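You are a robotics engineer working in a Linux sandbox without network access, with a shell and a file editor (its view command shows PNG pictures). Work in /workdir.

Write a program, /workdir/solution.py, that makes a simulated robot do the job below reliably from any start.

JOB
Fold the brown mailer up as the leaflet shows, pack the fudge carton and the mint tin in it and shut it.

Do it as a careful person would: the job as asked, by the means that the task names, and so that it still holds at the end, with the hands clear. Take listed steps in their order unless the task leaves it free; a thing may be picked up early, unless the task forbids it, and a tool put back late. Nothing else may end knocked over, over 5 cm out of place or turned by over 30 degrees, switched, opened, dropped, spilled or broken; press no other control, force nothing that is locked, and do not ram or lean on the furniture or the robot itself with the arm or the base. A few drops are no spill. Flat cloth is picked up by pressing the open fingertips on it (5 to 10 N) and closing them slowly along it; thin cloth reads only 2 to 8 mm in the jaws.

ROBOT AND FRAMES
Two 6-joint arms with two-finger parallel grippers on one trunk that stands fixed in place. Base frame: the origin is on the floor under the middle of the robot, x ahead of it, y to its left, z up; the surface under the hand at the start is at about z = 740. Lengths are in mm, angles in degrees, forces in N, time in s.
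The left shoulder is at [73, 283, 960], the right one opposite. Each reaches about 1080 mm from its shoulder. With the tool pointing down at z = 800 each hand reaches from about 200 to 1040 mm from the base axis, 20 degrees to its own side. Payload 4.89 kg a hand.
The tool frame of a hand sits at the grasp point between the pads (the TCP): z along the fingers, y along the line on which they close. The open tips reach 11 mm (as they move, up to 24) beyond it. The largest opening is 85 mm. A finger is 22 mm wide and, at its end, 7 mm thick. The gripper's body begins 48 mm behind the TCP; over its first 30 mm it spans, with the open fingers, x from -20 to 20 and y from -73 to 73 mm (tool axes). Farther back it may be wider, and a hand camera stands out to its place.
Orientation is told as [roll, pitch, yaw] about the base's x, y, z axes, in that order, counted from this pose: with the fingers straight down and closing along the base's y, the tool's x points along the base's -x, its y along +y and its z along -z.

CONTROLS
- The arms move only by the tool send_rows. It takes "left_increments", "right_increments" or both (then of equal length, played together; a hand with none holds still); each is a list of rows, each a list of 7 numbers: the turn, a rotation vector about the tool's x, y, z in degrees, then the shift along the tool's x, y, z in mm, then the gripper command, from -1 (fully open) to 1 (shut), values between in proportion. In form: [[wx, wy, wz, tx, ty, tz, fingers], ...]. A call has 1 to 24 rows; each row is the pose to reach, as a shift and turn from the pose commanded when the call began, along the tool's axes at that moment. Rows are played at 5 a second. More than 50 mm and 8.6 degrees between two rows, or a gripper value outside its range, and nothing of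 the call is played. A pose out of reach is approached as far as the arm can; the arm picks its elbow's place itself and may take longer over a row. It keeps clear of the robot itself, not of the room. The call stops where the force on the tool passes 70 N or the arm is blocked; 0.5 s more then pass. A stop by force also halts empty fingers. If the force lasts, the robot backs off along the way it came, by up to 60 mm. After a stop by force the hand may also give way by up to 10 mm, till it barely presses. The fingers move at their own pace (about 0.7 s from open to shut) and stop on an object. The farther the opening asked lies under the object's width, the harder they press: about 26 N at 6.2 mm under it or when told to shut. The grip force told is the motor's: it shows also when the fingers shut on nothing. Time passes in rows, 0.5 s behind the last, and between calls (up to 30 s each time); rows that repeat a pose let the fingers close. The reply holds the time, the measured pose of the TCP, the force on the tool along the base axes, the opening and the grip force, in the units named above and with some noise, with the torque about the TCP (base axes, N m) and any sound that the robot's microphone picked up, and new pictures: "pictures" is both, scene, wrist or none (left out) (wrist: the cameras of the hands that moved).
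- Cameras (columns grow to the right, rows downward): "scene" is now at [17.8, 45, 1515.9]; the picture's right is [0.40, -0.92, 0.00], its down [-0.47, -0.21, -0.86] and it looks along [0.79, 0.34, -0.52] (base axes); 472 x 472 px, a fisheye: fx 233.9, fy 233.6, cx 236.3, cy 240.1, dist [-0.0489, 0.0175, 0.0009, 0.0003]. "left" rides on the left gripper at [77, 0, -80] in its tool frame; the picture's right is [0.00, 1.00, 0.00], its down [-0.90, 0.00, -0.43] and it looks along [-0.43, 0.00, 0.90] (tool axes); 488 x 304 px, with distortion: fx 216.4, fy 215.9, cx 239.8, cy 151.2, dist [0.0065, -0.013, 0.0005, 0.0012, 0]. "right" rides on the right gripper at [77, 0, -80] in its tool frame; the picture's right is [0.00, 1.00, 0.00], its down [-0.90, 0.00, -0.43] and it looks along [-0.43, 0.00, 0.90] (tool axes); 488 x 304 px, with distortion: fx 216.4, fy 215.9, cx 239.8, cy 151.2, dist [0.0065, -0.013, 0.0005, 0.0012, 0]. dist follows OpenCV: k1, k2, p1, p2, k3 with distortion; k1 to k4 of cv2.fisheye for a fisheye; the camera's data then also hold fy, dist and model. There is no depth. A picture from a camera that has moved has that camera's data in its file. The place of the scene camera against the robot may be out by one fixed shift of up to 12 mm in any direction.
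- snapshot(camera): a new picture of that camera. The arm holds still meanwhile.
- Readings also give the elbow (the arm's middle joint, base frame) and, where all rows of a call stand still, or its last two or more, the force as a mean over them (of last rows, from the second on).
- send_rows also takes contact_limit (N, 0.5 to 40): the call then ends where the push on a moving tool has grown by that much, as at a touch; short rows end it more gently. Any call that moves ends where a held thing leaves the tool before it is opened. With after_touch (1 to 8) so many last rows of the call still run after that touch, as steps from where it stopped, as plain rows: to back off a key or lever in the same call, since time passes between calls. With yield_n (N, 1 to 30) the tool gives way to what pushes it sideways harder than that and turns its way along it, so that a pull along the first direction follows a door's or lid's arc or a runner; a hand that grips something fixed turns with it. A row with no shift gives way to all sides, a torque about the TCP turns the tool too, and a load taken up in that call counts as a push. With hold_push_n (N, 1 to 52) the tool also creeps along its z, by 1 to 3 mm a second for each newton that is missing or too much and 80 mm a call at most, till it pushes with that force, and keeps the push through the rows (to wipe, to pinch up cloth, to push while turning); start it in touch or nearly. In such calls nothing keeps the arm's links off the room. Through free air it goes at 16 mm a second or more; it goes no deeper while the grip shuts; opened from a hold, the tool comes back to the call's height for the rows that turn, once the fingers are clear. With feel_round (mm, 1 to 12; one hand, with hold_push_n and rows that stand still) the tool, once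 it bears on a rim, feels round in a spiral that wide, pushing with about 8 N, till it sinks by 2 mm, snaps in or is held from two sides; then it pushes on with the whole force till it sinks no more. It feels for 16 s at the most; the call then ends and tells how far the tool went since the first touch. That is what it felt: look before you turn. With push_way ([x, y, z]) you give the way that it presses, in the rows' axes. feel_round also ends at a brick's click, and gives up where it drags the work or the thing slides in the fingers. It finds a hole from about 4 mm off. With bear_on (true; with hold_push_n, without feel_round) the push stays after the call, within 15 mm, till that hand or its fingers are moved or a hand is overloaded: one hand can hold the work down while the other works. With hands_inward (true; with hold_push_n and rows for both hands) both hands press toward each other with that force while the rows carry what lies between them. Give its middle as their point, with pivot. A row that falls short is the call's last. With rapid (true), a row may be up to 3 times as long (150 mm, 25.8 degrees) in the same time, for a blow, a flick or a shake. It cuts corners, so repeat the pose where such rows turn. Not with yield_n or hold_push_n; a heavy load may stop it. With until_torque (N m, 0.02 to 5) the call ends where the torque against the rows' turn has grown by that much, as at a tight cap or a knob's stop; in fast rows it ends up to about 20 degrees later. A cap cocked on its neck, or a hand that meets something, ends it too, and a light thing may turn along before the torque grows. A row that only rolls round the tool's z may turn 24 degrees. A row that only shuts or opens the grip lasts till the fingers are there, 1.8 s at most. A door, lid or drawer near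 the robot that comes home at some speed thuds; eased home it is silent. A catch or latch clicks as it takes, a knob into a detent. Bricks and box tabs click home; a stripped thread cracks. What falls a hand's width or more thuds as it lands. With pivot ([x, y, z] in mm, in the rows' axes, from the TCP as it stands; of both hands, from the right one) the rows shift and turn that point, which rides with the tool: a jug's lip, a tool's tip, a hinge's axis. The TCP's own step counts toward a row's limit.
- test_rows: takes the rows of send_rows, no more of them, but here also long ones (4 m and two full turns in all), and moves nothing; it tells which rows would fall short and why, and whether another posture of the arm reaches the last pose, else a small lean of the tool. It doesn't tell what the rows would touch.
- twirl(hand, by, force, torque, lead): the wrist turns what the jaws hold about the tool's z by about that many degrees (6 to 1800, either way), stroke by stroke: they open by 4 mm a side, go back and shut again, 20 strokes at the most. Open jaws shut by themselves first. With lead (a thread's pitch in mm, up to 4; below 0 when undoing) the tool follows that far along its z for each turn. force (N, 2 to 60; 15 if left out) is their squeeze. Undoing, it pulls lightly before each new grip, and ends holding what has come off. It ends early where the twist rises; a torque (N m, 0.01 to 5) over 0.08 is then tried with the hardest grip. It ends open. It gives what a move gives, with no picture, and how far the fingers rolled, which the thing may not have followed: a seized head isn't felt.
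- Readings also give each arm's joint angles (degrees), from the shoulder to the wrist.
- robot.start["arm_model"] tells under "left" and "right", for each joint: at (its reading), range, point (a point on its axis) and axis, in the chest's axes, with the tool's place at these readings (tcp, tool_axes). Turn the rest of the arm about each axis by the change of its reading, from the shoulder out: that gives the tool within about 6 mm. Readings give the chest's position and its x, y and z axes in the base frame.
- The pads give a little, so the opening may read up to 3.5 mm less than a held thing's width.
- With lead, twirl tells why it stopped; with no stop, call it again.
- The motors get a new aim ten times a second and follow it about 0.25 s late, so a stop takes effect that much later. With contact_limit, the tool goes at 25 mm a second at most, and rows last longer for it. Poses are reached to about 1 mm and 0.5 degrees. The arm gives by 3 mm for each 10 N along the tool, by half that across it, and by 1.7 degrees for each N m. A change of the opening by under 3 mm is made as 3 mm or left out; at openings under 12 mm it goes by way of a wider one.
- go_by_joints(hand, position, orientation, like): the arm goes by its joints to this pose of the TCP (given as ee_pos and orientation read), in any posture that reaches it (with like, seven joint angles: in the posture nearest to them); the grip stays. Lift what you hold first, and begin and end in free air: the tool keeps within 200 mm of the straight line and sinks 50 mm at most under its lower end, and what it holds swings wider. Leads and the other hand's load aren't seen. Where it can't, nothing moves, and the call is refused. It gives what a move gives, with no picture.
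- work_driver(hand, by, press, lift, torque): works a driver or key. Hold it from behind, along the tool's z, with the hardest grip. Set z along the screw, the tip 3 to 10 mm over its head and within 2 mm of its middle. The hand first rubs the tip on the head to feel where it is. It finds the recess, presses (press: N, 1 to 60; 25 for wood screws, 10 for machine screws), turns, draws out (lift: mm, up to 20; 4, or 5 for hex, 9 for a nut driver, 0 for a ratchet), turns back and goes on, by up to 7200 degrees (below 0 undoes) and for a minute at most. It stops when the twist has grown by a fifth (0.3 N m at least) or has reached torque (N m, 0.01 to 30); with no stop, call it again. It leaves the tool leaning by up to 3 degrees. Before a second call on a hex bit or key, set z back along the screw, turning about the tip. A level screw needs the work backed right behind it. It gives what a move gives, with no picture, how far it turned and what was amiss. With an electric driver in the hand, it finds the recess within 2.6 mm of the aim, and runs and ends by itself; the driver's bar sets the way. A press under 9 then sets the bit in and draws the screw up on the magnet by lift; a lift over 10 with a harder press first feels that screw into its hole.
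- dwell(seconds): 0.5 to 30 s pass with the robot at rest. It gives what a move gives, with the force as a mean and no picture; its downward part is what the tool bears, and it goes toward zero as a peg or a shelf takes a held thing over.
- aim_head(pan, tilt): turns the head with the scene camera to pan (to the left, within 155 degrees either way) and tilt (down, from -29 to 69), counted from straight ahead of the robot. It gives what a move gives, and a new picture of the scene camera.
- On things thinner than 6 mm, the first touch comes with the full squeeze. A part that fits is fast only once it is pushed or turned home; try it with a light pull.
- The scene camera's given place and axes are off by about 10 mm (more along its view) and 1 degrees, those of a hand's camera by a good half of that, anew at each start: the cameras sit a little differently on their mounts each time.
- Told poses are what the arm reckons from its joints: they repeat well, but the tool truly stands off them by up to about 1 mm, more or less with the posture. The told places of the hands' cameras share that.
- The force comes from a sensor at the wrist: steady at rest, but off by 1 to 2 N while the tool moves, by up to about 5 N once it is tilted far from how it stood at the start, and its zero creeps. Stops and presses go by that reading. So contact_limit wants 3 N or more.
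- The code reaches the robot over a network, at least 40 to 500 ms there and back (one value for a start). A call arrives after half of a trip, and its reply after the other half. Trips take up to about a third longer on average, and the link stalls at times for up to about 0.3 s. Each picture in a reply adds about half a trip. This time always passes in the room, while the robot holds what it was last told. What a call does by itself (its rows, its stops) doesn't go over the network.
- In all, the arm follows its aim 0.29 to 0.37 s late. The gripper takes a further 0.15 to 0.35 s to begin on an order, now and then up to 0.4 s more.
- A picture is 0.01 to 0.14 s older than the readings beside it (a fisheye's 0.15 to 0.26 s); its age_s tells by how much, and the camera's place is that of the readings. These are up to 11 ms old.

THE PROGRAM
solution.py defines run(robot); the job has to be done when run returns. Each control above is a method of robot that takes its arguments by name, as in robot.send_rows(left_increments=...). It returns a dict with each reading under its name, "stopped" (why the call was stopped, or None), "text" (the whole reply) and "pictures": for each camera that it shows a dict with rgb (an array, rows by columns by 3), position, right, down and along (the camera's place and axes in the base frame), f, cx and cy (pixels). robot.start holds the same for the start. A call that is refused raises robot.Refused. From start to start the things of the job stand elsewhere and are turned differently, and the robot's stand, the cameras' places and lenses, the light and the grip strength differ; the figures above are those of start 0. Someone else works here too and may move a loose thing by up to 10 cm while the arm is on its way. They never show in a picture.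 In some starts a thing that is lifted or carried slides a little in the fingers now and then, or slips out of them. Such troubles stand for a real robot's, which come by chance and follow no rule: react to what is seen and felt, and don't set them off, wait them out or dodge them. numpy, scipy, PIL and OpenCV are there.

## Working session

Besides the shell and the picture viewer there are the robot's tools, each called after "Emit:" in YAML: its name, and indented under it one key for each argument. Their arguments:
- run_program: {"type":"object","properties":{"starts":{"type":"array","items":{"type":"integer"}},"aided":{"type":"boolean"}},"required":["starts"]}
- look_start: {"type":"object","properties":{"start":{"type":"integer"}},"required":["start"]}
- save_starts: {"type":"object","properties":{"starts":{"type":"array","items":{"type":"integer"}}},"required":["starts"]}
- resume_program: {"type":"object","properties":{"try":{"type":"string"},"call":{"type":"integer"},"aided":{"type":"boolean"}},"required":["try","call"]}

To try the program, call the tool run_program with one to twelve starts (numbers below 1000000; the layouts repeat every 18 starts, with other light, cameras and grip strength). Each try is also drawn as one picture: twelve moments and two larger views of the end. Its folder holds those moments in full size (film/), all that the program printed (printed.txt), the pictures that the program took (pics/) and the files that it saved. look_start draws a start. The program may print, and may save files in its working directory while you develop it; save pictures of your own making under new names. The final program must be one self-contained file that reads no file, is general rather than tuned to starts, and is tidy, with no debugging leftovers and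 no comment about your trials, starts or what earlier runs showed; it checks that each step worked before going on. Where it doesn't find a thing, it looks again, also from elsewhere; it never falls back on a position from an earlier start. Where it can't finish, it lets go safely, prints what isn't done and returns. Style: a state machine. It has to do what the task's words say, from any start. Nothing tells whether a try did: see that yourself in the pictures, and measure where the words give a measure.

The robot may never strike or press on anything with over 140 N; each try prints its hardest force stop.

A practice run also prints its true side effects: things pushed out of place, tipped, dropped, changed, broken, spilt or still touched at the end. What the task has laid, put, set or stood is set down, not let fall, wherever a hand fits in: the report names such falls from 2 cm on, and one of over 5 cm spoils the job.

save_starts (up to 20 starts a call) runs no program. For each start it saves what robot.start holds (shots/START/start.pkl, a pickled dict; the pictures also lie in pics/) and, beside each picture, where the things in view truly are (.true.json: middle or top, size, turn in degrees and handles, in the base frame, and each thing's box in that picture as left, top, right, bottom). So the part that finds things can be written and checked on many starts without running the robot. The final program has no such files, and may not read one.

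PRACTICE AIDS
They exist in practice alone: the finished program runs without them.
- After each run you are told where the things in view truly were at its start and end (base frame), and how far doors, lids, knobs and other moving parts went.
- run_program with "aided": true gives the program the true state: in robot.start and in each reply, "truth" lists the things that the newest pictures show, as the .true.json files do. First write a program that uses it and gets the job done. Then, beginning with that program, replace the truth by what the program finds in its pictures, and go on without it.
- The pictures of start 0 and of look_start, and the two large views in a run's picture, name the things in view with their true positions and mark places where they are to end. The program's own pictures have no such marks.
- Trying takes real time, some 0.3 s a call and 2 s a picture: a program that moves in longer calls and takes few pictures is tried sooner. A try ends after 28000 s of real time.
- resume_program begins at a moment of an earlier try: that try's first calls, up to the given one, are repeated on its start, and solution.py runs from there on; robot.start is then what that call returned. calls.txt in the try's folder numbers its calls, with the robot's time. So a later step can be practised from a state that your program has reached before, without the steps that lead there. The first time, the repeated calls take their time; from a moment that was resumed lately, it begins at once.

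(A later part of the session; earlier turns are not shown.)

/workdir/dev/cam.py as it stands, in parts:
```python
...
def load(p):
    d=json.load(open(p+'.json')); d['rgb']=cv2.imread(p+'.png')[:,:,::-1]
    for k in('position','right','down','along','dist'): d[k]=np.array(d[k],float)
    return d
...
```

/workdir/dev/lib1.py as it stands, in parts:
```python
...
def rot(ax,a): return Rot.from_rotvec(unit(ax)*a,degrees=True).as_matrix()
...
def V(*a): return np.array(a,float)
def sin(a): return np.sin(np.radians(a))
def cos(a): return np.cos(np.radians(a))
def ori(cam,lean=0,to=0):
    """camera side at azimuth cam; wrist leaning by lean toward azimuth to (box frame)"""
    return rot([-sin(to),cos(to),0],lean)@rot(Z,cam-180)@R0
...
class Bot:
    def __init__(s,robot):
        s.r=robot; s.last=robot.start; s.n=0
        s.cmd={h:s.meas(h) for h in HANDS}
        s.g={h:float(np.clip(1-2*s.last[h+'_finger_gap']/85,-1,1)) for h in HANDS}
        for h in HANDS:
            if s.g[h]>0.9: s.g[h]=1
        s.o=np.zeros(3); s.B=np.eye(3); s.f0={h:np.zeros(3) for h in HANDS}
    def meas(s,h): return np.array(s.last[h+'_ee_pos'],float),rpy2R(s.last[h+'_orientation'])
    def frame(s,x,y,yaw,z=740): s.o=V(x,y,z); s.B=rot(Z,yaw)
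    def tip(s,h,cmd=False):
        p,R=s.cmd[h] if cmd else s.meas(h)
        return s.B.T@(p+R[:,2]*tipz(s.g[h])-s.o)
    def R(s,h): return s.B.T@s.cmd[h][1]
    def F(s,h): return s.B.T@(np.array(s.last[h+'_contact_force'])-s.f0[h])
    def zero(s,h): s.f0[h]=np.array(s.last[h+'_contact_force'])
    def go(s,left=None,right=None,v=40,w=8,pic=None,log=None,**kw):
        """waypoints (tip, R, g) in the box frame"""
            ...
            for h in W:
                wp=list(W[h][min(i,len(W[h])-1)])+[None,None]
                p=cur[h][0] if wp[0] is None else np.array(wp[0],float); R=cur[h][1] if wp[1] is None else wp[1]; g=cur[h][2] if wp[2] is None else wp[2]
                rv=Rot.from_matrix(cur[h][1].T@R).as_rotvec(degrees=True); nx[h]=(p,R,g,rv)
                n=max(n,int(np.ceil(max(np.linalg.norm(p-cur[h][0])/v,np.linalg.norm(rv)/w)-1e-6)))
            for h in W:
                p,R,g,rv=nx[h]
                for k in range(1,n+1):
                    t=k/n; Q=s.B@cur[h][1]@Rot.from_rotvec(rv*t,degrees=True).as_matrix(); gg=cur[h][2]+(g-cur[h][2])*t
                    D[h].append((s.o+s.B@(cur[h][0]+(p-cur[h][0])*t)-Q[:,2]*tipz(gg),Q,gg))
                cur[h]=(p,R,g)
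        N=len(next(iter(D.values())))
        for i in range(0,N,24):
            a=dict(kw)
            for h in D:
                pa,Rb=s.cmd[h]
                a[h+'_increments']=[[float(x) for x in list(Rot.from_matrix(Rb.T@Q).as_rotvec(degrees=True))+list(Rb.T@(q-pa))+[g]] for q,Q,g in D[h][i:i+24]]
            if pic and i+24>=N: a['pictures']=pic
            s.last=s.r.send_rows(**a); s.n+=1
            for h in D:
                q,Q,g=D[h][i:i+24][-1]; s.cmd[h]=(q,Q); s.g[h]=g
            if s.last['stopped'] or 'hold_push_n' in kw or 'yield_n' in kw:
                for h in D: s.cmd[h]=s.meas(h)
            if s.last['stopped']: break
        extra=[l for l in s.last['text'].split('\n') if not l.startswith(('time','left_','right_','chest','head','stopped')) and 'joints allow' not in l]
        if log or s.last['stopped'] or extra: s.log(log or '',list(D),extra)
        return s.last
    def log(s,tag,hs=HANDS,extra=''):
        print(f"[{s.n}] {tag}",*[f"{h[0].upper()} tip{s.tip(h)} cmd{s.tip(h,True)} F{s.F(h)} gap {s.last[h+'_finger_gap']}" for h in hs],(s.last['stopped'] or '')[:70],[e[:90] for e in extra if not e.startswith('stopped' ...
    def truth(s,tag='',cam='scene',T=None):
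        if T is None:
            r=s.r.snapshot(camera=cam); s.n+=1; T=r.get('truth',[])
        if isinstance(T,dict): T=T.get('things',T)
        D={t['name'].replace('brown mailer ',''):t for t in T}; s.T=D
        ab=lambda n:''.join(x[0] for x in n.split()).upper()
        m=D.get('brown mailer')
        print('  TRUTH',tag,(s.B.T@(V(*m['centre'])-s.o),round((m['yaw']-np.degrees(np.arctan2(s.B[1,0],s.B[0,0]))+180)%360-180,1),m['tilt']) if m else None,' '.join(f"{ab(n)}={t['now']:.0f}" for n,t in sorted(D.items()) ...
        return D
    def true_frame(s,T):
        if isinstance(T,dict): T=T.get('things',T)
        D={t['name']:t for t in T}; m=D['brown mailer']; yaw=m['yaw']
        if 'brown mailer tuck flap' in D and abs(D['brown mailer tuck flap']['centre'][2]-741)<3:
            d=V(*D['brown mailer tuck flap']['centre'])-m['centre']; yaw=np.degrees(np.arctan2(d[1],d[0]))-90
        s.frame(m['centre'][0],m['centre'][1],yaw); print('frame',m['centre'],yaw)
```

```bash
cd /workdir; cat $(ls -d runs/* | tail -1)/printed.txt | head -12
```

```text
frame [673.0, -46.0, 741.0] -251.34211152588045
[3] touch L tip[673.2 -45.4   4.1] cmd[673.2 -45.4   4.1] F[0.2 0.1 0.5] gap 85.1 stopped in row 6 (left hand): the force on the tool changed by as much 
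[4] press L tip[673.4 -46.3   4. ] cmd[673.  -46.    0.1] F[-1.8  2.4  7.6] gap 85.7  
[5] drag L tip[624.2  -7.5   4. ] cmd[623.   -6.    0.1] F[ 0.9 -2.   7.7] gap 86.0  
  TRUTH drag (array([631., -17.,   1.]), np.float64(110.0), 0) BW=0 FW=0 LBE=0 LFE=0 LOW=0 LWT=0 L=-0 RBE=0 RFE=0 RIW=0 ROW=0 RWT=0
[7] turn L tip[623.7  -7.2   4.2] cmd[623.   -6.    0.1] F[ 0.3 -0.7  7.7] gap 85.7  
  TRUTH turn -60 (array([625., -11.,   1.]), np.float64(109.0), 0) BW=0 FW=0 LBE=0 LFE=0 LOW=0 LWT=0 L=-0 RBE=0 RFE=0 RIW=0 ROW=0 RWT=0
[9] turn L tip[624.1  -6.9   4. ] cmd[623.   -6.    0.1] F[ 2.1 -0.3  6.4] gap 85.7  
  TRUTH turn -19 (array([624., -11.,   1.]), np.float64(110.0), 0) BW=-0 FW=0 LBE=0 LFE=0 LOW=0 LWT=0 L=0 RBE=0 RFE=0 RIW=0 ROW=0 RWT=0
[11] drag L tip[512.4  -1.    3.9] cmd[510.    0.    0.1] F[ 4.1 -0.3  6.3] gap 86.0  
  TRUTH drag (array([530.,  -1.,   1.]), np.float64(115.0), 0) BW=0 FW=0 LBE=0 LFE=0 LOW=0 LWT=0 L=-0 RBE=0 RFE=0 RLW=0 ROW=0 RWT=0
[13] hold L tip[511.5  -1.2   3.3] cmd[510.    0.   -7.9] F[-2.7  3.2 24.3] gap 86.0  
```

```bash
cd /workdir/dev
cat > kin.py <<'E'
import numpy as np,pickle
from scipy.spatial.transform import Rotation as Rot
from scipy.spatial import cKDTree
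S0=pickle.load(open('/workdir/shots/0/start.pkl','rb')); AM=S0['arm_model']; CH=np.array([0,0,960.])
J=[0,1,3,4,5,6]
def fk(h,q):
    m=AM[h]; R=np.eye(3); t=np.zeros(3); P=[];A=[]
    for j in range(7):
        p=np.array(m['point'][j]); a=np.array(m['axis'][j]); P.append(R@p+t+CH);A.append(R@a)
        if j==2: continue
        Q=Rot.from_rotvec(a/np.linalg.norm(a)*(q[j]-m['at'][j]),degrees=True).as_matrix()
        t=R@(p-Q@p)+t; R=R@Q
    return R@np.array(m['tcp'])+t+CH,R@np.array(m['tool_axes']).T,np.array(P),np.array(A)
def ik(h,q,p,R):
    q=np.array(q,float)
    for _ in range(30):
        t,Q,P,A=fk(h,q); e=np.r_[p-t,300*Rot.from_matrix(R@Q.T).as_rotvec()]
        if np.abs(e).max()<.2: break
        Jm=np.array([np.r_[np.cross(A[j],t-P[j]),300*A[j]] for j in J]).T
        d=np.degrees(np.linalg.solve(Jm.T@Jm+20*np.eye(6),Jm.T@e)); q[J]+=d*min(1,15/np.abs(d).max())
    return q,np.abs(e).max()
def boxpts(x,y,d,st=5):
    g=[np.linspace(a,b,max(2,int(abs(b-a)/st)+1)) for a,b in(x,y,d)]
    G=np.stack(np.meshgrid(*g,indexing='ij'),-1); m=np.ones(G.shape[:3],bool); m[1:-1,1:-1,1:-1]=0
    return G[m]
def tipz(gap): return np.sqrt(57.15**2-(gap/2-4.9)**2)-43.0+9.8
_c={}
def handpts(gap):
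    """points in the tool frame (origin TCP), and labels"""
    k=round(gap)
    if k in _c: return _c[k]
    w=k/2; tz=tipz(k); L=[]
    def add(n,P,z0): P=P.copy(); P[:,2]=z0-P[:,2]; L.append((n,P))
    for s in(1,-1):
        P=boxpts((-11,11),(s*w,s*(w+6.6)),(0,37),3); c=(np.abs(P[:,0])>10)&(P[:,2]<1); P[c,0]*=.88;P[c,2]=1.3; add('pad',P,tz)
        add('back',boxpts((-7.5,7.5),(s*(w+6.6),s*(w+13.3)),(7,42),4),tz)
        f=k/85; a=np.array([w+26,tz-51]); b=np.array([55+7*f,23.7-88-24*f]); c=np.array([w+7.7,tz-44.5]); d=np.array([12.7,23.7-101.5])
        for p,q,hx,r,n in((a,b,13.5,6,'link'),(c,d,18,6,'knuckle'),(a,c,13.5,6,'link')):
            P=np.array([[x,s*(u[0]+r*np.cos(t)),u[1]+r*np.sin(t)] for u in np.linspace(p,q,10) for x in(-hx,0,hx) for t in np.arange(6)*np.pi/3]); L.append((n,P))
    add('palm',boxpts((-15,15),(-22,22),(88,125),7),23.7); add('palm',boxpts((-19,19),(-44,44),(105,125),8),23.7)
    add('body',np.array([[39*np.cos(t),39*np.sin(t),d] for t in np.arange(24)*np.pi/12 for d in range(122,311,10)],float),23.7)
    add('cam',boxpts((62,97),(-16,16),(102,140),8),23.7); add('cam',boxpts((39,62),(-6,6),(125,150),8),23.7); add('box',boxpts((-58,-37),(-20,20),(108,150),8),23.7)
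    _c[k]=(np.vstack([p for n,p in L]),np.concatenate([[n]*len(p) for n,p in L])); return _c[k]
def armspheres(h,q):
    t,R,P,A=fk(h,q); S=[]
    def seg(a,b,r):
        for u in np.linspace(a,b,max(2,int(np.linalg.norm(b-a)/20))): S.append(np.r_[u,r])
    seg(P[6]-R[:,2]*100,P[5],42); seg(P[5]-A[5]*np.sign((P[6]-P[5])@A[5])*20,P[4],44); d=(P[4]-P[5])/np.linalg.norm(P[4]-P[5])
    seg(P[4],P[4]+d*20,44); seg(P[4],P[3],45); seg(P[3],P[3]-d*130,62); seg(P[3]-d*131,P[1],60)
    return np.array(S)
class Fake:
    """kinematic stand-in for the robot: reports clearances and joint limits"""
    class Refused(Exception): pass
    def __init__(s,start,obst=None):
        s.start=start; s.q={h:np.array(start[h+'_joint angles'],float) for h in('left','right')}; s.obst=obst
        R0=np.diag([-1.,1,-1]); s.R0=R0
        s.P={h:(np.array(start[h+'_ee_pos'],float),Rot.from_euler('xyz',start[h+'_orientation'],degrees=True).as_matrix()@R0) for h in s.q}
        s.gap={h:start[h+'_finger_gap'] for h in s.q}; s.n=0; s.trace=[]; s.t=0; s.say=True; s.worst=(1e9,)
    def reply(s):
        r={'stopped':None,'text':'','pictures':{},'truth':[],'time':s.t}
        for h in s.q:
            r[h+'_ee_pos']=s.P[h][0].tolist(); r[h+'_orientation']=Rot.from_matrix(s.P[h][1]@s.R0.T).as_euler('xyz',degrees=True).tolist()
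            r[h+'_contact_force']=[0,0,0]; r[h+'_finger_gap']=s.gap[h]; r[h+'_joint angles']=s.q[h].tolist(); r[h+'_grasp_force']=0
        return r
    def snapshot(s,**k): return s.reply()
    aim_head=dwell=snapshot
    def pts(s,h): P,l=handpts(s.gap[h]); return P@s.P[h][1].T+s.P[h][0],l
    def check(s):
        (a,la),(b,lb)=s.pts('left'),s.pts('right'); A,B=armspheres('left',s.q['left']),armspheres('right',s.q['right'])
        d,i=cKDTree(a).query(b); k=d.argmin(); c=[(d[k],f'{la[i[k]]}-{lb[k]}')]
        c.append(((cKDTree(a).query(B[:,:3])[0]-B[:,3]).min(),'Lhand-Rarm')); c.append(((cKDTree(b).query(A[:,:3])[0]-A[:,3]).min(),'Rhand-Larm'))
        c.append(((np.linalg.norm(A[:,None,:3]-B[None,:,:3],axis=2)-A[:,None,3]-B[None,:,3]).min(),'arm-arm'))
        for n,p,l,S in(('L',a,la,A),('R',b,lb,B)):
            m=(l!='pad')&(l!='back'); k=p[m,2].argmin(); c.append((p[m,2][k]-740+10,f'{n}{l[m][k]}-table+10')); c.append(((S[:,2]-S[:,3]).min()-740,n+'arm-table'))
            if s.obst: c+= [(d,n+t) for d,t in s.obst(p,l,S)]
        return min(c)
    def send_rows(s,left_increments=None,right_increments=None,contact_limit=None,**k):
        W={h:np.array(x) for h,x in(('left',left_increments),('right',right_increments)) if x is not None}
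        s.n+=1; P0=dict(s.P); worst=(1e9,''); msg=set(); N=len(next(iter(W.values()))); assert N<=24; s.t+=N*.2+.9
        for i in range(N):
            for h,x in W.items():
                p,R=P0[h][0]+P0[h][1]@x[i,3:6],P0[h][1]@Rot.from_rotvec(x[i,:3],degrees=True).as_matrix()
                assert np.linalg.norm(p-s.P[h][0])<=50 and np.degrees(Rot.from_matrix(R@s.P[h][1].T).magnitude())<=8.6,'row too long'
                s.P[h]=(p,R); s.gap[h]=85*(1-x[i,6])/2; s.q[h],e=ik(h,s.q[h],p,R)
                if e>1: msg.add(h+' unreachable')
                for j in J:
                    lo,hi=AM[h]['range'][j]
                    if not lo+4<s.q[h][j]<hi-4: msg.add(f'{h} j{j} limit')
                if not 14<abs(s.q[h][5])<166: msg.add(h+' near singular')
            worst=min(worst,s.check()); s.trace.append((s.n,dict(s.P),dict(s.gap),{h:s.q[h].copy() for h in s.q}))
            if contact_limit and min(s.pts(h)[0][:,2].min() for h in W)<743.5: break
        s.worst=min(s.worst,worst+(s.n,))
        if s.say and(worst[0]<15 or msg): print(f'   CHECK call {s.n}: {worst[0]:.0f} {worst[1]}',*msg)
        return s.reply()
E
python3 - <<'E'
import re
t=open('lib1.py').read()
t=t.replace("""    def frame(s,x,y,yaw,z=740): s.o=V(x,y,z); s.B=rot(Z,yaw)
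""","""    def frame(s,x,y,yaw,z=740,m=1): s.o=V(x,y,z); s.yaw=yaw; s.mirror(m)
    def mirror(s,m): s.m=m; s.B=rot(Z,s.yaw)@np.diag([m,1.,1]); s.M=np.diag([1.,m,1])
    def shift(s,dx,dy): s.o=s.o+s.B@V(dx,dy,0)
""").replace("s.o=np.zeros(3); s.B=np.eye(3);","s.frame(0,0,0);").replace("return s.B.T@s.cmd[h][1]","return s.B.T@s.cmd[h][1]@s.M")
t=t.replace("Q=s.B@cur[h][1]@Rot.from_rotvec(rv*t,degrees=True).as_matrix();","Q=s.B@cur[h][1]@Rot.from_rotvec(rv*t,degrees=True).as_matrix()@s.M;")
t=t.replace("round((m['yaw']-np.degrees(np.arctan2(s.B[1,0],s.B[0,0]))+180)%360-180,1)","round(float(m['yaw']-s.yaw+180)%360-180,1)")
t=t.replace("""    def log(s,""","""    def do(s,h,w,**k): return s.go(**{h:w},**k)
    def log(s,""")
t=t.replace("if s.last['stopped'] or 'hold_push_n'","if s.last['stopped'] or 'contact_limit' in kw and hasattr(s.r,'trace') or 'hold_push_n'")
t=t.replace("if log or s.last['stopped'] or extra:","if (log or s.last['stopped'] and 'contact_limit' not in kw or extra and not s.last['stopped']) and not hasattr(s.r,'trace'):")
t=t.replace("""        if T is None:
""","""        if hasattr(s.r,'trace'): print('  step',tag,s.n); return {}
        if T is None:
""")
open('lib1.py','w').write(t)
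E
cat > ops.py <<'E'
FAKE=lambda b:hasattr(b.r,'trace')
def low(R):
    """how far the lowest corner of the shut fingertips lies under the tip's middle"""
    return 6.5*abs(R[2,0])+4.5*(np.hypot(R[2,0],R[2,2])-abs(R[2,2]))+6.6*abs(R[2,1])
def hold(b,h,x,y,R,force=32,via=90):
    z=2.8+low(R)
    b.do(h,[([x,y,via],R,1),([x,y,z+8],)])
    b.zero(h)
    b.do(h,[([x,y,z],),([x,y,z-force/2.3],)],v=5,log='hold')
def unhold(b,h,z=90):
    p=b.tip(h,True); b.do(h,[([p[0],p[1],15],),([p[0],p[1],z],)],v=25)
def edge_lift(b,h,at,out,L,to,cam,push=9,via=60):
    """at: point of the free edge; out: azimuth pointing away from the hinge"""
    u=V(cos(out),sin(out),0); at=V(*at,0); R=ori(cam)
    b.do(h,[(at+u*13+Z*via,R,1),(at+u*13+Z*4,)]); b.zero(h)
    b.do(h,[(at+u*13-Z*.5,),(None,),(at+u*(6.7-push)-Z*.5,),(None,)],v=4,log='push')
    e=b.tip(h)-u*6.7; e[2]=0; d=4.5
    if FAKE(b): e=at
    H=e-u*L
    b.do(h,[(H+(u*cos(a)+Z*sin(a))*(L-d)+u*6.7,) for a in np.linspace(0,to,int(to/4)+1)[1:]]+[(None,)],v=6,log='lifted')
    p=b.tip(h,True)
    b.do(h,[(p+u*10+Z*4,),(p+u*(L*(1-cos(to))+25),)],v=12)
    return (e-at)@u
def nose(R,n):
    """offset from the tip's middle to the corner that bears on a face with outward normal n"""
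    a=-(R.T@n); r=np.hypot(a[0],a[2])
    return R@V(6.5*np.tanh(a[0]*8)+4.5*a[0]/r,6.6*np.tanh(a[1]*8),-4.5+4.5*a[2]/r)
def on_panel(H,u,a,r,R):
    """tip pose that bears on the outer face of a panel (hinge point H, flat direction u) at angle a, r from the hinge"""
    d=u*cos(a)+Z*sin(a); n=u*sin(a)-Z*cos(a)
    return (H+d*r+n*1.4-nose(R,n),R)
def back_wall(b,K,F,over=146):
    b.do(K,([0,300,120],ori(0),1))
    hold(b,F,0,20,ori(0,20,-90))
    s=edge_lift(b,K,(0,270.5),90,53,55,0); b.shift(0,s); b.truth('flap')
    unhold(b,F); hold(b,F,152,0,ori(-90,25,0),40)
    H=V(35,54,1.4)
    b.do(K,[([35,300,50],ori(-90,35,90)),([35,285,10],)])
    P=[([35,268,10],),([35,252,22],ori(-90,40,90)),([35,228,38],ori(-90,48,90))]
    P+=[on_panel(H,Y,a,r,ori(-90,l,90)) for a,r,l in((28,160,55),(40,135,57),(52,108,57),(66,80,52),(80,55,45),(92,48,36))]
    b.do(K,P,v=12,w=5,log='90'); b.truth('90')
    b.do(K,[on_panel(H,Y,a,48,ori(-90,l,90)) for a,l in((105,28),(120,18),(133,10),(over,5))]+[(None,)],v=8,w=4,log='over'); b.truth('over')
    b.do(K,[on_panel(H,Y,a,48,ori(-90,l,90)) for a,l in((133,10),(120,18),(105,28),(92,38),(70,52))]+[([35,170,60],)],v=12,w=5); b.truth('rest')
E
cat > e1.py <<'E'
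def run(robot):
    b=Bot(robot)
    if FAKE(b): b.frame(685,101,167.6)
    else: b.true_frame(robot.start['truth'])
    robot.aim_head(pan=3,tilt=50)
    back_wall(b,'right','left')
E
cat > off.py <<'E'
import sys,pickle,kin
s=int(sys.argv[1]) if len(sys.argv)>1 else 0
G={}; exec(open('/workdir/solution.py').read(),G)
f=kin.Fake(pickle.load(open(f'/workdir/shots/{s}/start.pkl','rb'))); G['run'](f); print('worst',f.worst,'t',round(f.t),{h:q.round() for h,q in f.q.items()})
E
./mk lib1.py ops.py e1.py; python3 off.py
```

```text
  step flap 7Traceback (most recent call last):
  File "/workdir/dev/off.py", line 4, in <module>
    f=kin.Fake(pickle.load(open(f'/workdir/shots/{s}/start.pkl','rb'))); G['run'](f); print('worst',f.worst,'t',round(f.t),{h:q.round() for h,q in f.q.items()})
                                                                         ~~~~~~~~^^^
  File "<string>", line 140, in run
  File "<string>", line 132, in back_wall
TypeError: Bot.do() got multiple values for argument 'w'
```

```bash
cd /workdir; ls; ls dev; cat dev/lib1.py
```

```text
__pycache__
dev
m.png
pics
runs
shots
solution.py
start0
cam.py
e1.py
kin.py
lib0.py
lib1.py
mk
mont.py
off.py
ops.py
import numpy as np, cv2, json, pickle, time
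from scipy.spatial.transform import Rotation as Rot
np.set_printoptions(precision=1,suppress=True,linewidth=200)
R0=np.diag([-1.,1,-1]); HANDS=('left','right')
def rpy2R(o): return Rot.from_euler('xyz',o,degrees=True).as_matrix()@R0
def R2rpy(R): return Rot.from_matrix(R@R0.T).as_euler('xyz',degrees=True)
def unit(v): v=np.array(v,float); return v/np.linalg.norm(v)
def rot(ax,a): return Rot.from_rotvec(unit(ax)*a,degrees=True).as_matrix()
X,Y,Z=np.eye(3)
def V(*a): return np.array(a,float)
def sin(a): return np.sin(np.radians(a))
def cos(a): return np.cos(np.radians(a))
def ori(cam,lean=0,to=0):
    """camera side at azimuth cam; wrist leaning by lean toward azimuth to (box frame)"""
    return rot([-sin(to),cos(to),0],lean)@rot(Z,cam-180)@R0
def tipz(g):
    gap=85*(1-g)/2
    return np.sqrt(57.15**2-(gap/2-4.9)**2)-43.0+9.8
class Bot:
    def __init__(s,robot):
        s.r=robot; s.last=robot.start; s.n=0
        s.cmd={h:s.meas(h) for h in HANDS}
        s.g={h:float(np.clip(1-2*s.last[h+'_finger_gap']/85,-1,1)) for h in HANDS}
        for h in HANDS:
            if s.g[h]>0.9: s.g[h]=1
        s.frame(0,0,0); s.f0={h:np.zeros(3) for h in HANDS}
    def meas(s,h): return np.array(s.last[h+'_ee_pos'],float),rpy2R(s.last[h+'_orientation'])
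    def frame(s,x,y,yaw,z=740,m=1): s.o=V(x,y,z); s.yaw=yaw; s.mirror(m)
    def mirror(s,m): s.m=m; s.B=rot(Z,s.yaw)@np.diag([m,1.,1]); s.M=np.diag([1.,m,1])
    def shift(s,dx,dy): s.o=s.o+s.B@V(dx,dy,0)
    def tip(s,h,cmd=False):
        p,R=s.cmd[h] if cmd else s.meas(h)
        return s.B.T@(p+R[:,2]*tipz(s.g[h])-s.o)
    def R(s,h): return s.B.T@s.cmd[h][1]@s.M
    def F(s,h): return s.B.T@(np.array(s.last[h+'_contact_force'])-s.f0[h])
    def zero(s,h): s.f0[h]=np.array(s.last[h+'_contact_force'])
    def go(s,left=None,right=None,v=40,w=8,pic=None,log=None,**kw):
        """waypoints (tip, R, g) in the box frame"""
        W={h:x for h,x in(('left',left),('right',right)) if x is not None}
        for h in W:
            if isinstance(W[h],tuple): W[h]=[W[h]]
        m=max(len(x) for x in W.values())
        cur={h:(s.tip(h,True),s.R(h),s.g[h]) for h in W}; D={h:[] for h in W}
        for i in range(m):
            nx={}; n=1
            for h in W:
                wp=list(W[h][min(i,len(W[h])-1)])+[None,None]
                p=cur[h][0] if wp[0] is None else np.array(wp[0],float); R=cur[h][1] if wp[1] is None else wp[1]; g=cur[h][2] if wp[2] is None else wp[2]
                rv=Rot.from_matrix(cur[h][1].T@R).as_rotvec(degrees=True); nx[h]=(p,R,g,rv)
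                n=max(n,int(np.ceil(max(np.linalg.norm(p-cur[h][0])/v,np.linalg.norm(rv)/w)-1e-6)))
            for h in W:
                p,R,g,rv=nx[h]
                for k in range(1,n+1):
                    t=k/n; Q=s.B@cur[h][1]@Rot.from_rotvec(rv*t,degrees=True).as_matrix()@s.M; gg=cur[h][2]+(g-cur[h][2])*t
                    D[h].append((s.o+s.B@(cur[h][0]+(p-cur[h][0])*t)-Q[:,2]*tipz(gg),Q,gg))
                cur[h]=(p,R,g)
        N=len(next(iter(D.values())))
        for i in range(0,N,24):
            a=dict(kw)
            for h in D:
                pa,Rb=s.cmd[h]
                a[h+'_increments']=[[float(x) for x in list(Rot.from_matrix(Rb.T@Q).as_rotvec(degrees=True))+list(Rb.T@(q-pa))+[g]] for q,Q,g in D[h][i:i+24]]
            if pic and i+24>=N: a['pictures']=pic
            s.last=s.r.send_rows(**a); s.n+=1
            for h in D:
                q,Q,g=D[h][i:i+24][-1]; s.cmd[h]=(q,Q); s.g[h]=g
            if s.last['stopped'] or 'contact_limit' in kw and hasattr(s.r,'trace') or 'hold_push_n' in kw or 'yield_n' in kw:
                for h in D: s.cmd[h]=s.meas(h)
            if s.last['stopped']: break
        extra=[l for l in s.last['text'].split('\n') if not l.startswith(('time','left_','right_','chest','head','stopped')) and 'joints allow' not in l]
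        if (log or s.last['stopped'] and 'contact_limit' not in kw or extra and not s.last['stopped']) and not hasattr(s.r,'trace'): s.log(log or '',list(D),extra)
        return s.last
    def do(s,h,w,**k): return s.go(**{h:w},**k)
    def log(s,tag,hs=HANDS,extra=''):
        print(f"[{s.n}] {tag}",*[f"{h[0].upper()} tip{s.tip(h)} cmd{s.tip(h,True)} F{s.F(h)} gap {s.last[h+'_finger_gap']}" for h in hs],(s.last['stopped'] or '')[:70],[e[:90] for e in extra if not e.startswith('stopped')] or '')
    def truth(s,tag='',cam='scene',T=None):
        if hasattr(s.r,'trace'): print('  step',tag,s.n); return {}
        if T is None:
            r=s.r.snapshot(camera=cam); s.n+=1; T=r.get('truth',[])
        if isinstance(T,dict): T=T.get('things',T)
        D={t['name'].replace('brown mailer ',''):t for t in T}; s.T=D
        ab=lambda n:''.join(x[0] for x in n.split()).upper()
        m=D.get('brown mailer')
        print('  TRUTH',tag,(s.B.T@(V(*m['centre'])-s.o),round(float(m['yaw']-s.yaw+180)%360-180,1),m['tilt']) if m else None,' '.join(f"{ab(n)}={t['now']:.0f}" for n,t in sorted(D.items()) if 'now' in t))
        return D
    def true_frame(s,T):
        if isinstance(T,dict): T=T.get('things',T)
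        D={t['name']:t for t in T}; m=D['brown mailer']; yaw=m['yaw']
        if 'brown mailer tuck flap' in D and abs(D['brown mailer tuck flap']['centre'][2]-741)<3:
            d=V(*D['brown mailer tuck flap']['centre'])-m['centre']; yaw=np.degrees(np.arctan2(d[1],d[0]))-90
        s.frame(m['centre'][0],m['centre'][1],yaw); print('frame',m['centre'],yaw)
```

```bash
cd /workdir/dev; cat ops.py; echo ------; cat e1.py; echo -----; cat mk; echo ------; cat off.py; echo -----; cat kin.py; ls ../runs | tail -20
```

```text
FAKE=lambda b:hasattr(b.r,'trace')
def low(R):
    """how far the lowest corner of the shut fingertips lies under the tip's middle"""
    return 6.5*abs(R[2,0])+4.5*(np.hypot(R[2,0],R[2,2])-abs(R[2,2]))+6.6*abs(R[2,1])
def hold(b,h,x,y,R,force=32,via=90):
    z=2.8+low(R)
    b.do(h,[([x,y,via],R,1),([x,y,z+8],)])
    b.zero(h)
    b.do(h,[([x,y,z],),([x,y,z-force/2.3],)],v=5,log='hold')
def unhold(b,h,z=90):
    p=b.tip(h,True); b.do(h,[([p[0],p[1],15],),([p[0],p[1],z],)],v=25)
def edge_lift(b,h,at,out,L,to,cam,push=9,via=60):
    """at: point of the free edge; out: azimuth pointing away from the hinge"""
    u=V(cos(out),sin(out),0); at=V(*at,0); R=ori(cam)
    b.do(h,[(at+u*13+Z*via,R,1),(at+u*13+Z*4,)]); b.zero(h)
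    b.do(h,[(at+u*13-Z*.5,),(None,),(at+u*(6.7-push)-Z*.5,),(None,)],v=4,log='push')
    e=b.tip(h)-u*6.7; e[2]=0; d=4.5
    if FAKE(b): e=at
    H=e-u*L
    b.do(h,[(H+(u*cos(a)+Z*sin(a))*(L-d)+u*6.7,) for a in np.linspace(0,to,int(to/4)+1)[1:]]+[(None,)],v=6,log='lifted')
    p=b.tip(h,True)
    b.do(h,[(p+u*10+Z*4,),(p+u*(L*(1-cos(to))+25),)],v=12)
    return (e-at)@u
def nose(R,n):
    """offset from the tip's middle to the corner that bears on a face with outward normal n"""
    a=-(R.T@n); r=np.hypot(a[0],a[2])
    return R@V(6.5*np.tanh(a[0]*8)+4.5*a[0]/r,6.6*np.tanh(a[1]*8),-4.5+4.5*a[2]/r)
def on_panel(H,u,a,r,R):
    """tip pose that bears on the outer face of a panel (hinge point H, flat direction u) at angle a, r from the hinge"""
    d=u*cos(a)+Z*sin(a); n=u*sin(a)-Z*cos(a)
    return (H+d*r+n*1.4-nose(R,n),R)
def back_wall(b,K,F,over=146):
    b.do(K,([0,300,120],ori(0),1))
    hold(b,F,0,20,ori(0,20,-90))
    s=edge_lift(b,K,(0,270.5),90,53,55,0); b.shift(0,s); b.truth('flap')
    unhold(b,F); hold(b,F,152,0,ori(-90,25,0),40)
    H=V(35,54,1.4)
    b.do(K,[([35,300,50],ori(-90,35,90)),([35,285,10],)])
    P=[([35,268,10],),([35,252,22],ori(-90,40,90)),([35,228,38],ori(-90,48,90))]
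    P+=[on_panel(H,Y,a,r,ori(-90,l,90)) for a,r,l in((28,160,55),(40,135,57),(52,108,57),(66,80,52),(80,55,45),(92,48,36))]
    b.do(K,P,v=12,w=5,log='90'); b.truth('90')
    b.do(K,[on_panel(H,Y,a,48,ori(-90,l,90)) for a,l in((105,28),(120,18),(133,10),(over,5))]+[(None,)],v=8,w=4,log='over'); b.truth('over')
    b.do(K,[on_panel(H,Y,a,48,ori(-90,l,90)) for a,l in((133,10),(120,18),(105,28),(92,38),(70,52))]+[([35,170,60],)],v=12,w=5); b.truth('rest')
------
def run(robot):
    b=Bot(robot)
    if FAKE(b): b.frame(685,101,167.6)
    else: b.true_frame(robot.start['truth'])
    robot.aim_head(pan=3,tilt=50)
    back_wall(b,'right','left')
-----
#!/bin/bash
cd /workdir/dev; cat "$@" > ../solution.py; python3 -m py_compile ../solution.py
------
import sys,pickle,kin
s=int(sys.argv[1]) if len(sys.argv)>1 else 0
G={}; exec(open('/workdir/solution.py').read(),G)
f=kin.Fake(pickle.load(open(f'/workdir/shots/{s}/start.pkl','rb'))); G['run'](f); print('worst',f.worst,'t',round(f.t),{h:q.round() for h,q in f.q.items()})
-----
import numpy as np,pickle
from scipy.spatial.transform import Rotation as Rot
from scipy.spatial import cKDTree
S0=pickle.load(open('/workdir/shots/0/start.pkl','rb')); AM=S0['arm_model']; CH=np.array([0,0,960.])
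J=[0,1,3,4,5,6]
def fk(h,q):
    m=AM[h]; R=np.eye(3); t=np.zeros(3); P=[];A=[]
    for j in range(7):
        p=np.array(m['point'][j]); a=np.array(m['axis'][j]); P.append(R@p+t+CH);A.append(R@a)
        if j==2: continue
        Q=Rot.from_rotvec(a/np.linalg.norm(a)*(q[j]-m['at'][j]),degrees=True).as_matrix()
        t=R@(p-Q@p)+t; R=R@Q
    return R@np.array(m['tcp'])+t+CH,R@np.array(m['tool_axes']).T,np.array(P),np.array(A)
def ik(h,q,p,R):
    q=np.array(q,float)
    for _ in range(30):
        t,Q,P,A=fk(h,q); e=np.r_[p-t,300*Rot.from_matrix(R@Q.T).as_rotvec()]
        if np.abs(e).max()<.2: break
        Jm=np.array([np.r_[np.cross(A[j],t-P[j]),300*A[j]] for j in J]).T
        d=np.degrees(np.linalg.solve(Jm.T@Jm+20*np.eye(6),Jm.T@e)); q[J]+=d*min(1,15/np.abs(d).max())
    return q,np.abs(e).max()
def boxpts(x,y,d,st=5):
    g=[np.linspace(a,b,max(2,int(abs(b-a)/st)+1)) for a,b in(x,y,d)]
    G=np.stack(np.meshgrid(*g,indexing='ij'),-1); m=np.ones(G.shape[:3],bool); m[1:-1,1:-1,1:-1]=0
    return G[m]
def tipz(gap): return np.sqrt(57.15**2-(gap/2-4.9)**2)-43.0+9.8
_c={}
def handpts(gap):
    """points in the tool frame (origin TCP), and labels"""
    k=round(gap)
    if k in _c: return _c[k]
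    w=k/2; tz=tipz(k); L=[]
    def add(n,P,z0): P=P.copy(); P[:,2]=z0-P[:,2]; L.append((n,P))
    for s in(1,-1):
        P=boxpts((-11,11),(s*w,s*(w+6.6)),(0,37),3); c=(np.abs(P[:,0])>10)&(P[:,2]<1); P[c,0]*=.88;P[c,2]=1.3; add('pad',P,tz)
        add('back',boxpts((-7.5,7.5),(s*(w+6.6),s*(w+13.3)),(7,42),4),tz)
        f=k/85; a=np.array([w+26,tz-51]); b=np.array([55+7*f,23.7-88-24*f]); c=np.array([w+7.7,tz-44.5]); d=np.array([12.7,23.7-101.5])
        for p,q,hx,r,n in((a,b,13.5,6,'link'),(c,d,18,6,'knuckle'),(a,c,13.5,6,'link')):
            P=np.array([[x,s*(u[0]+r*np.cos(t)),u[1]+r*np.sin(t)] for u in np.linspace(p,q,10) for x in(-hx,0,hx) for t in np.arange(6)*np.pi/3]); L.append((n,P))
    add('palm',boxpts((-15,15),(-22,22),(88,125),7),23.7); add('palm',boxpts((-19,19),(-44,44),(105,125),8),23.7)
    add('body',np.array([[39*np.cos(t),39*np.sin(t),d] for t in np.arange(24)*np.pi/12 for d in range(122,311,10)],float),23.7)
    add('cam',boxpts((62,97),(-16,16),(102,140),8),23.7); add('cam',boxpts((39,62),(-6,6),(125,150),8),23.7); add('box',boxpts((-58,-37),(-20,20),(108,150),8),23.7)
    _c[k]=(np.vstack([p for n,p in L]),np.concatenate([[n]*len(p) for n,p in L])); return _c[k]
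def armspheres(h,q):
    t,R,P,A=fk(h,q); S=[]
    def seg(a,b,r):
        for u in np.linspace(a,b,max(2,int(np.linalg.norm(b-a)/20))): S.append(np.r_[u,r])
    seg(P[6]-R[:,2]*100,P[5],42); seg(P[5]-A[5]*np.sign((P[6]-P[5])@A[5])*20,P[4],44); d=(P[4]-P[5])/np.linalg.norm(P[4]-P[5])
    seg(P[4],P[4]+d*20,44); seg(P[4],P[3],45); seg(P[3],P[3]-d*130,62); seg(P[3]-d*131,P[1],60)
    return np.array(S)
class Fake:
    """kinematic stand-in for the robot: reports clearances and joint limits"""
    class Refused(Exception): pass
    def __init__(s,start,obst=None):
        s.start=start; s.q={h:np.array(start[h+'_joint angles'],float) for h in('left','right')}; s.obst=obst
        R0=np.diag([-1.,1,-1]); s.R0=R0
        s.P={h:(np.array(start[h+'_ee_pos'],float),Rot.from_euler('xyz',start[h+'_orientation'],degrees=True).as_matrix()@R0) for h in s.q}
        s.gap={h:start[h+'_finger_gap'] for h in s.q}; s.n=0; s.trace=[]; s.t=0; s.say=True; s.worst=(1e9,)
    def reply(s):
        r={'stopped':None,'text':'','pictures':{},'truth':[],'time':s.t}
        for h in s.q:
            r[h+'_ee_pos']=s.P[h][0].tolist(); r[h+'_orientation']=Rot.from_matrix(s.P[h][1]@s.R0.T).as_euler('xyz',degrees=True).tolist()
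            r[h+'_contact_force']=[0,0,0]; r[h+'_finger_gap']=s.gap[h]; r[h+'_joint angles']=s.q[h].tolist(); r[h+'_grasp_force']=0
        return r
    def snapshot(s,**k): return s.reply()
    aim_head=dwell=snapshot
    def pts(s,h): P,l=handpts(s.gap[h]); return P@s.P[h][1].T+s.P[h][0],l
    def check(s):
        (a,la),(b,lb)=s.pts('left'),s.pts('right'); A,B=armspheres('left',s.q['left']),armspheres('right',s.q['right'])
        d,i=cKDTree(a).query(b); k=d.argmin(); c=[(d[k],f'{la[i[k]]}-{lb[k]}')]
        c.append(((cKDTree(a).query(B[:,:3])[0]-B[:,3]).min(),'Lhand-Rarm')); c.append(((cKDTree(b).query(A[:,:3])[0]-A[:,3]).min(),'Rhand-Larm'))
        c.append(((np.linalg.norm(A[:,None,:3]-B[None,:,:3],axis=2)-A[:,None,3]-B[None,:,3]).min(),'arm-arm'))
        for n,p,l,S in(('L',a,la,A),('R',b,lb,B)):
            m=(l!='pad')&(l!='back'); k=p[m,2].argmin(); c.append((p[m,2][k]-740+10,f'{n}{l[m][k]}-table+10')); c.append(((S[:,2]-S[:,3]).min()-740,n+'arm-table'))
            if s.obst: c+= [(d,n+t) for d,t in s.obst(p,l,S)]
        return min(c)
    def send_rows(s,left_increments=None,right_increments=None,contact_limit=None,**k):
        W={h:np.array(x) for h,x in(('left',left_increments),('right',right_increments)) if x is not None}
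        s.n+=1; P0=dict(s.P); worst=(1e9,''); msg=set(); N=len(next(iter(W.values()))); assert N<=24; s.t+=N*.2+.9
        for i in range(N):
            for h,x in W.items():
                p,R=P0[h][0]+P0[h][1]@x[i,3:6],P0[h][1]@Rot.from_rotvec(x[i,:3],degrees=True).as_matrix()
                assert np.linalg.norm(p-s.P[h][0])<=50 and np.degrees(Rot.from_matrix(R@s.P[h][1].T).magnitude())<=8.6,'row too long'
                s.P[h]=(p,R); s.gap[h]=85*(1-x[i,6])/2; s.q[h],e=ik(h,s.q[h],p,R)
                if e>1: msg.add(h+' unreachable')
                for j in J:
                    lo,hi=AM[h]['range'][j]
                    if not lo+4<s.q[h][j]<hi-4: msg.add(f'{h} j{j} limit')
                if not 14<abs(s.q[h][5])<166: msg.add(h+' near singular')
            worst=min(worst,s.check()); s.trace.append((s.n,dict(s.P),dict(s.gap),{h:s.q[h].copy() for h in s.q}))
            if contact_limit and min(s.pts(h)[0][:,2].min() for h in W)<743.5: break
        s.worst=min(s.worst,worst+(s.n,))
        if s.say and(worst[0]<15 or msg): print(f'   CHECK call {s.n}: {worst[0]:.0f} {worst[1]}',*msg)
        return s.reply()
002_start0
003_start0
004_start7
005_start7
006_start7
007_start7
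008_start7
009_start7
010_start7
011_start9
```

```bash
cd /workdir/dev; sed -i 's/def do(s,h,w,\*\*k): return s.go(\*\*{h:w},\*\*k)/def do(s,h,P,**k): return s.go(**{h:P},**k)/' lib1.py; ./mk lib1.py ops.py e1.py; python3 off.py 0
```

```text
  step flap 7
  step 90 13
  step over 14
  step rest 15
worst (np.float64(27.454430324723035), 'Llink-table+10', 10) t 43 {'left': array([ 18.,  35.,   0., 131., 191.,  92., -85.]), 'right': array([  3.,  39.,   0., 118., 175.,  40., 114.])}
```

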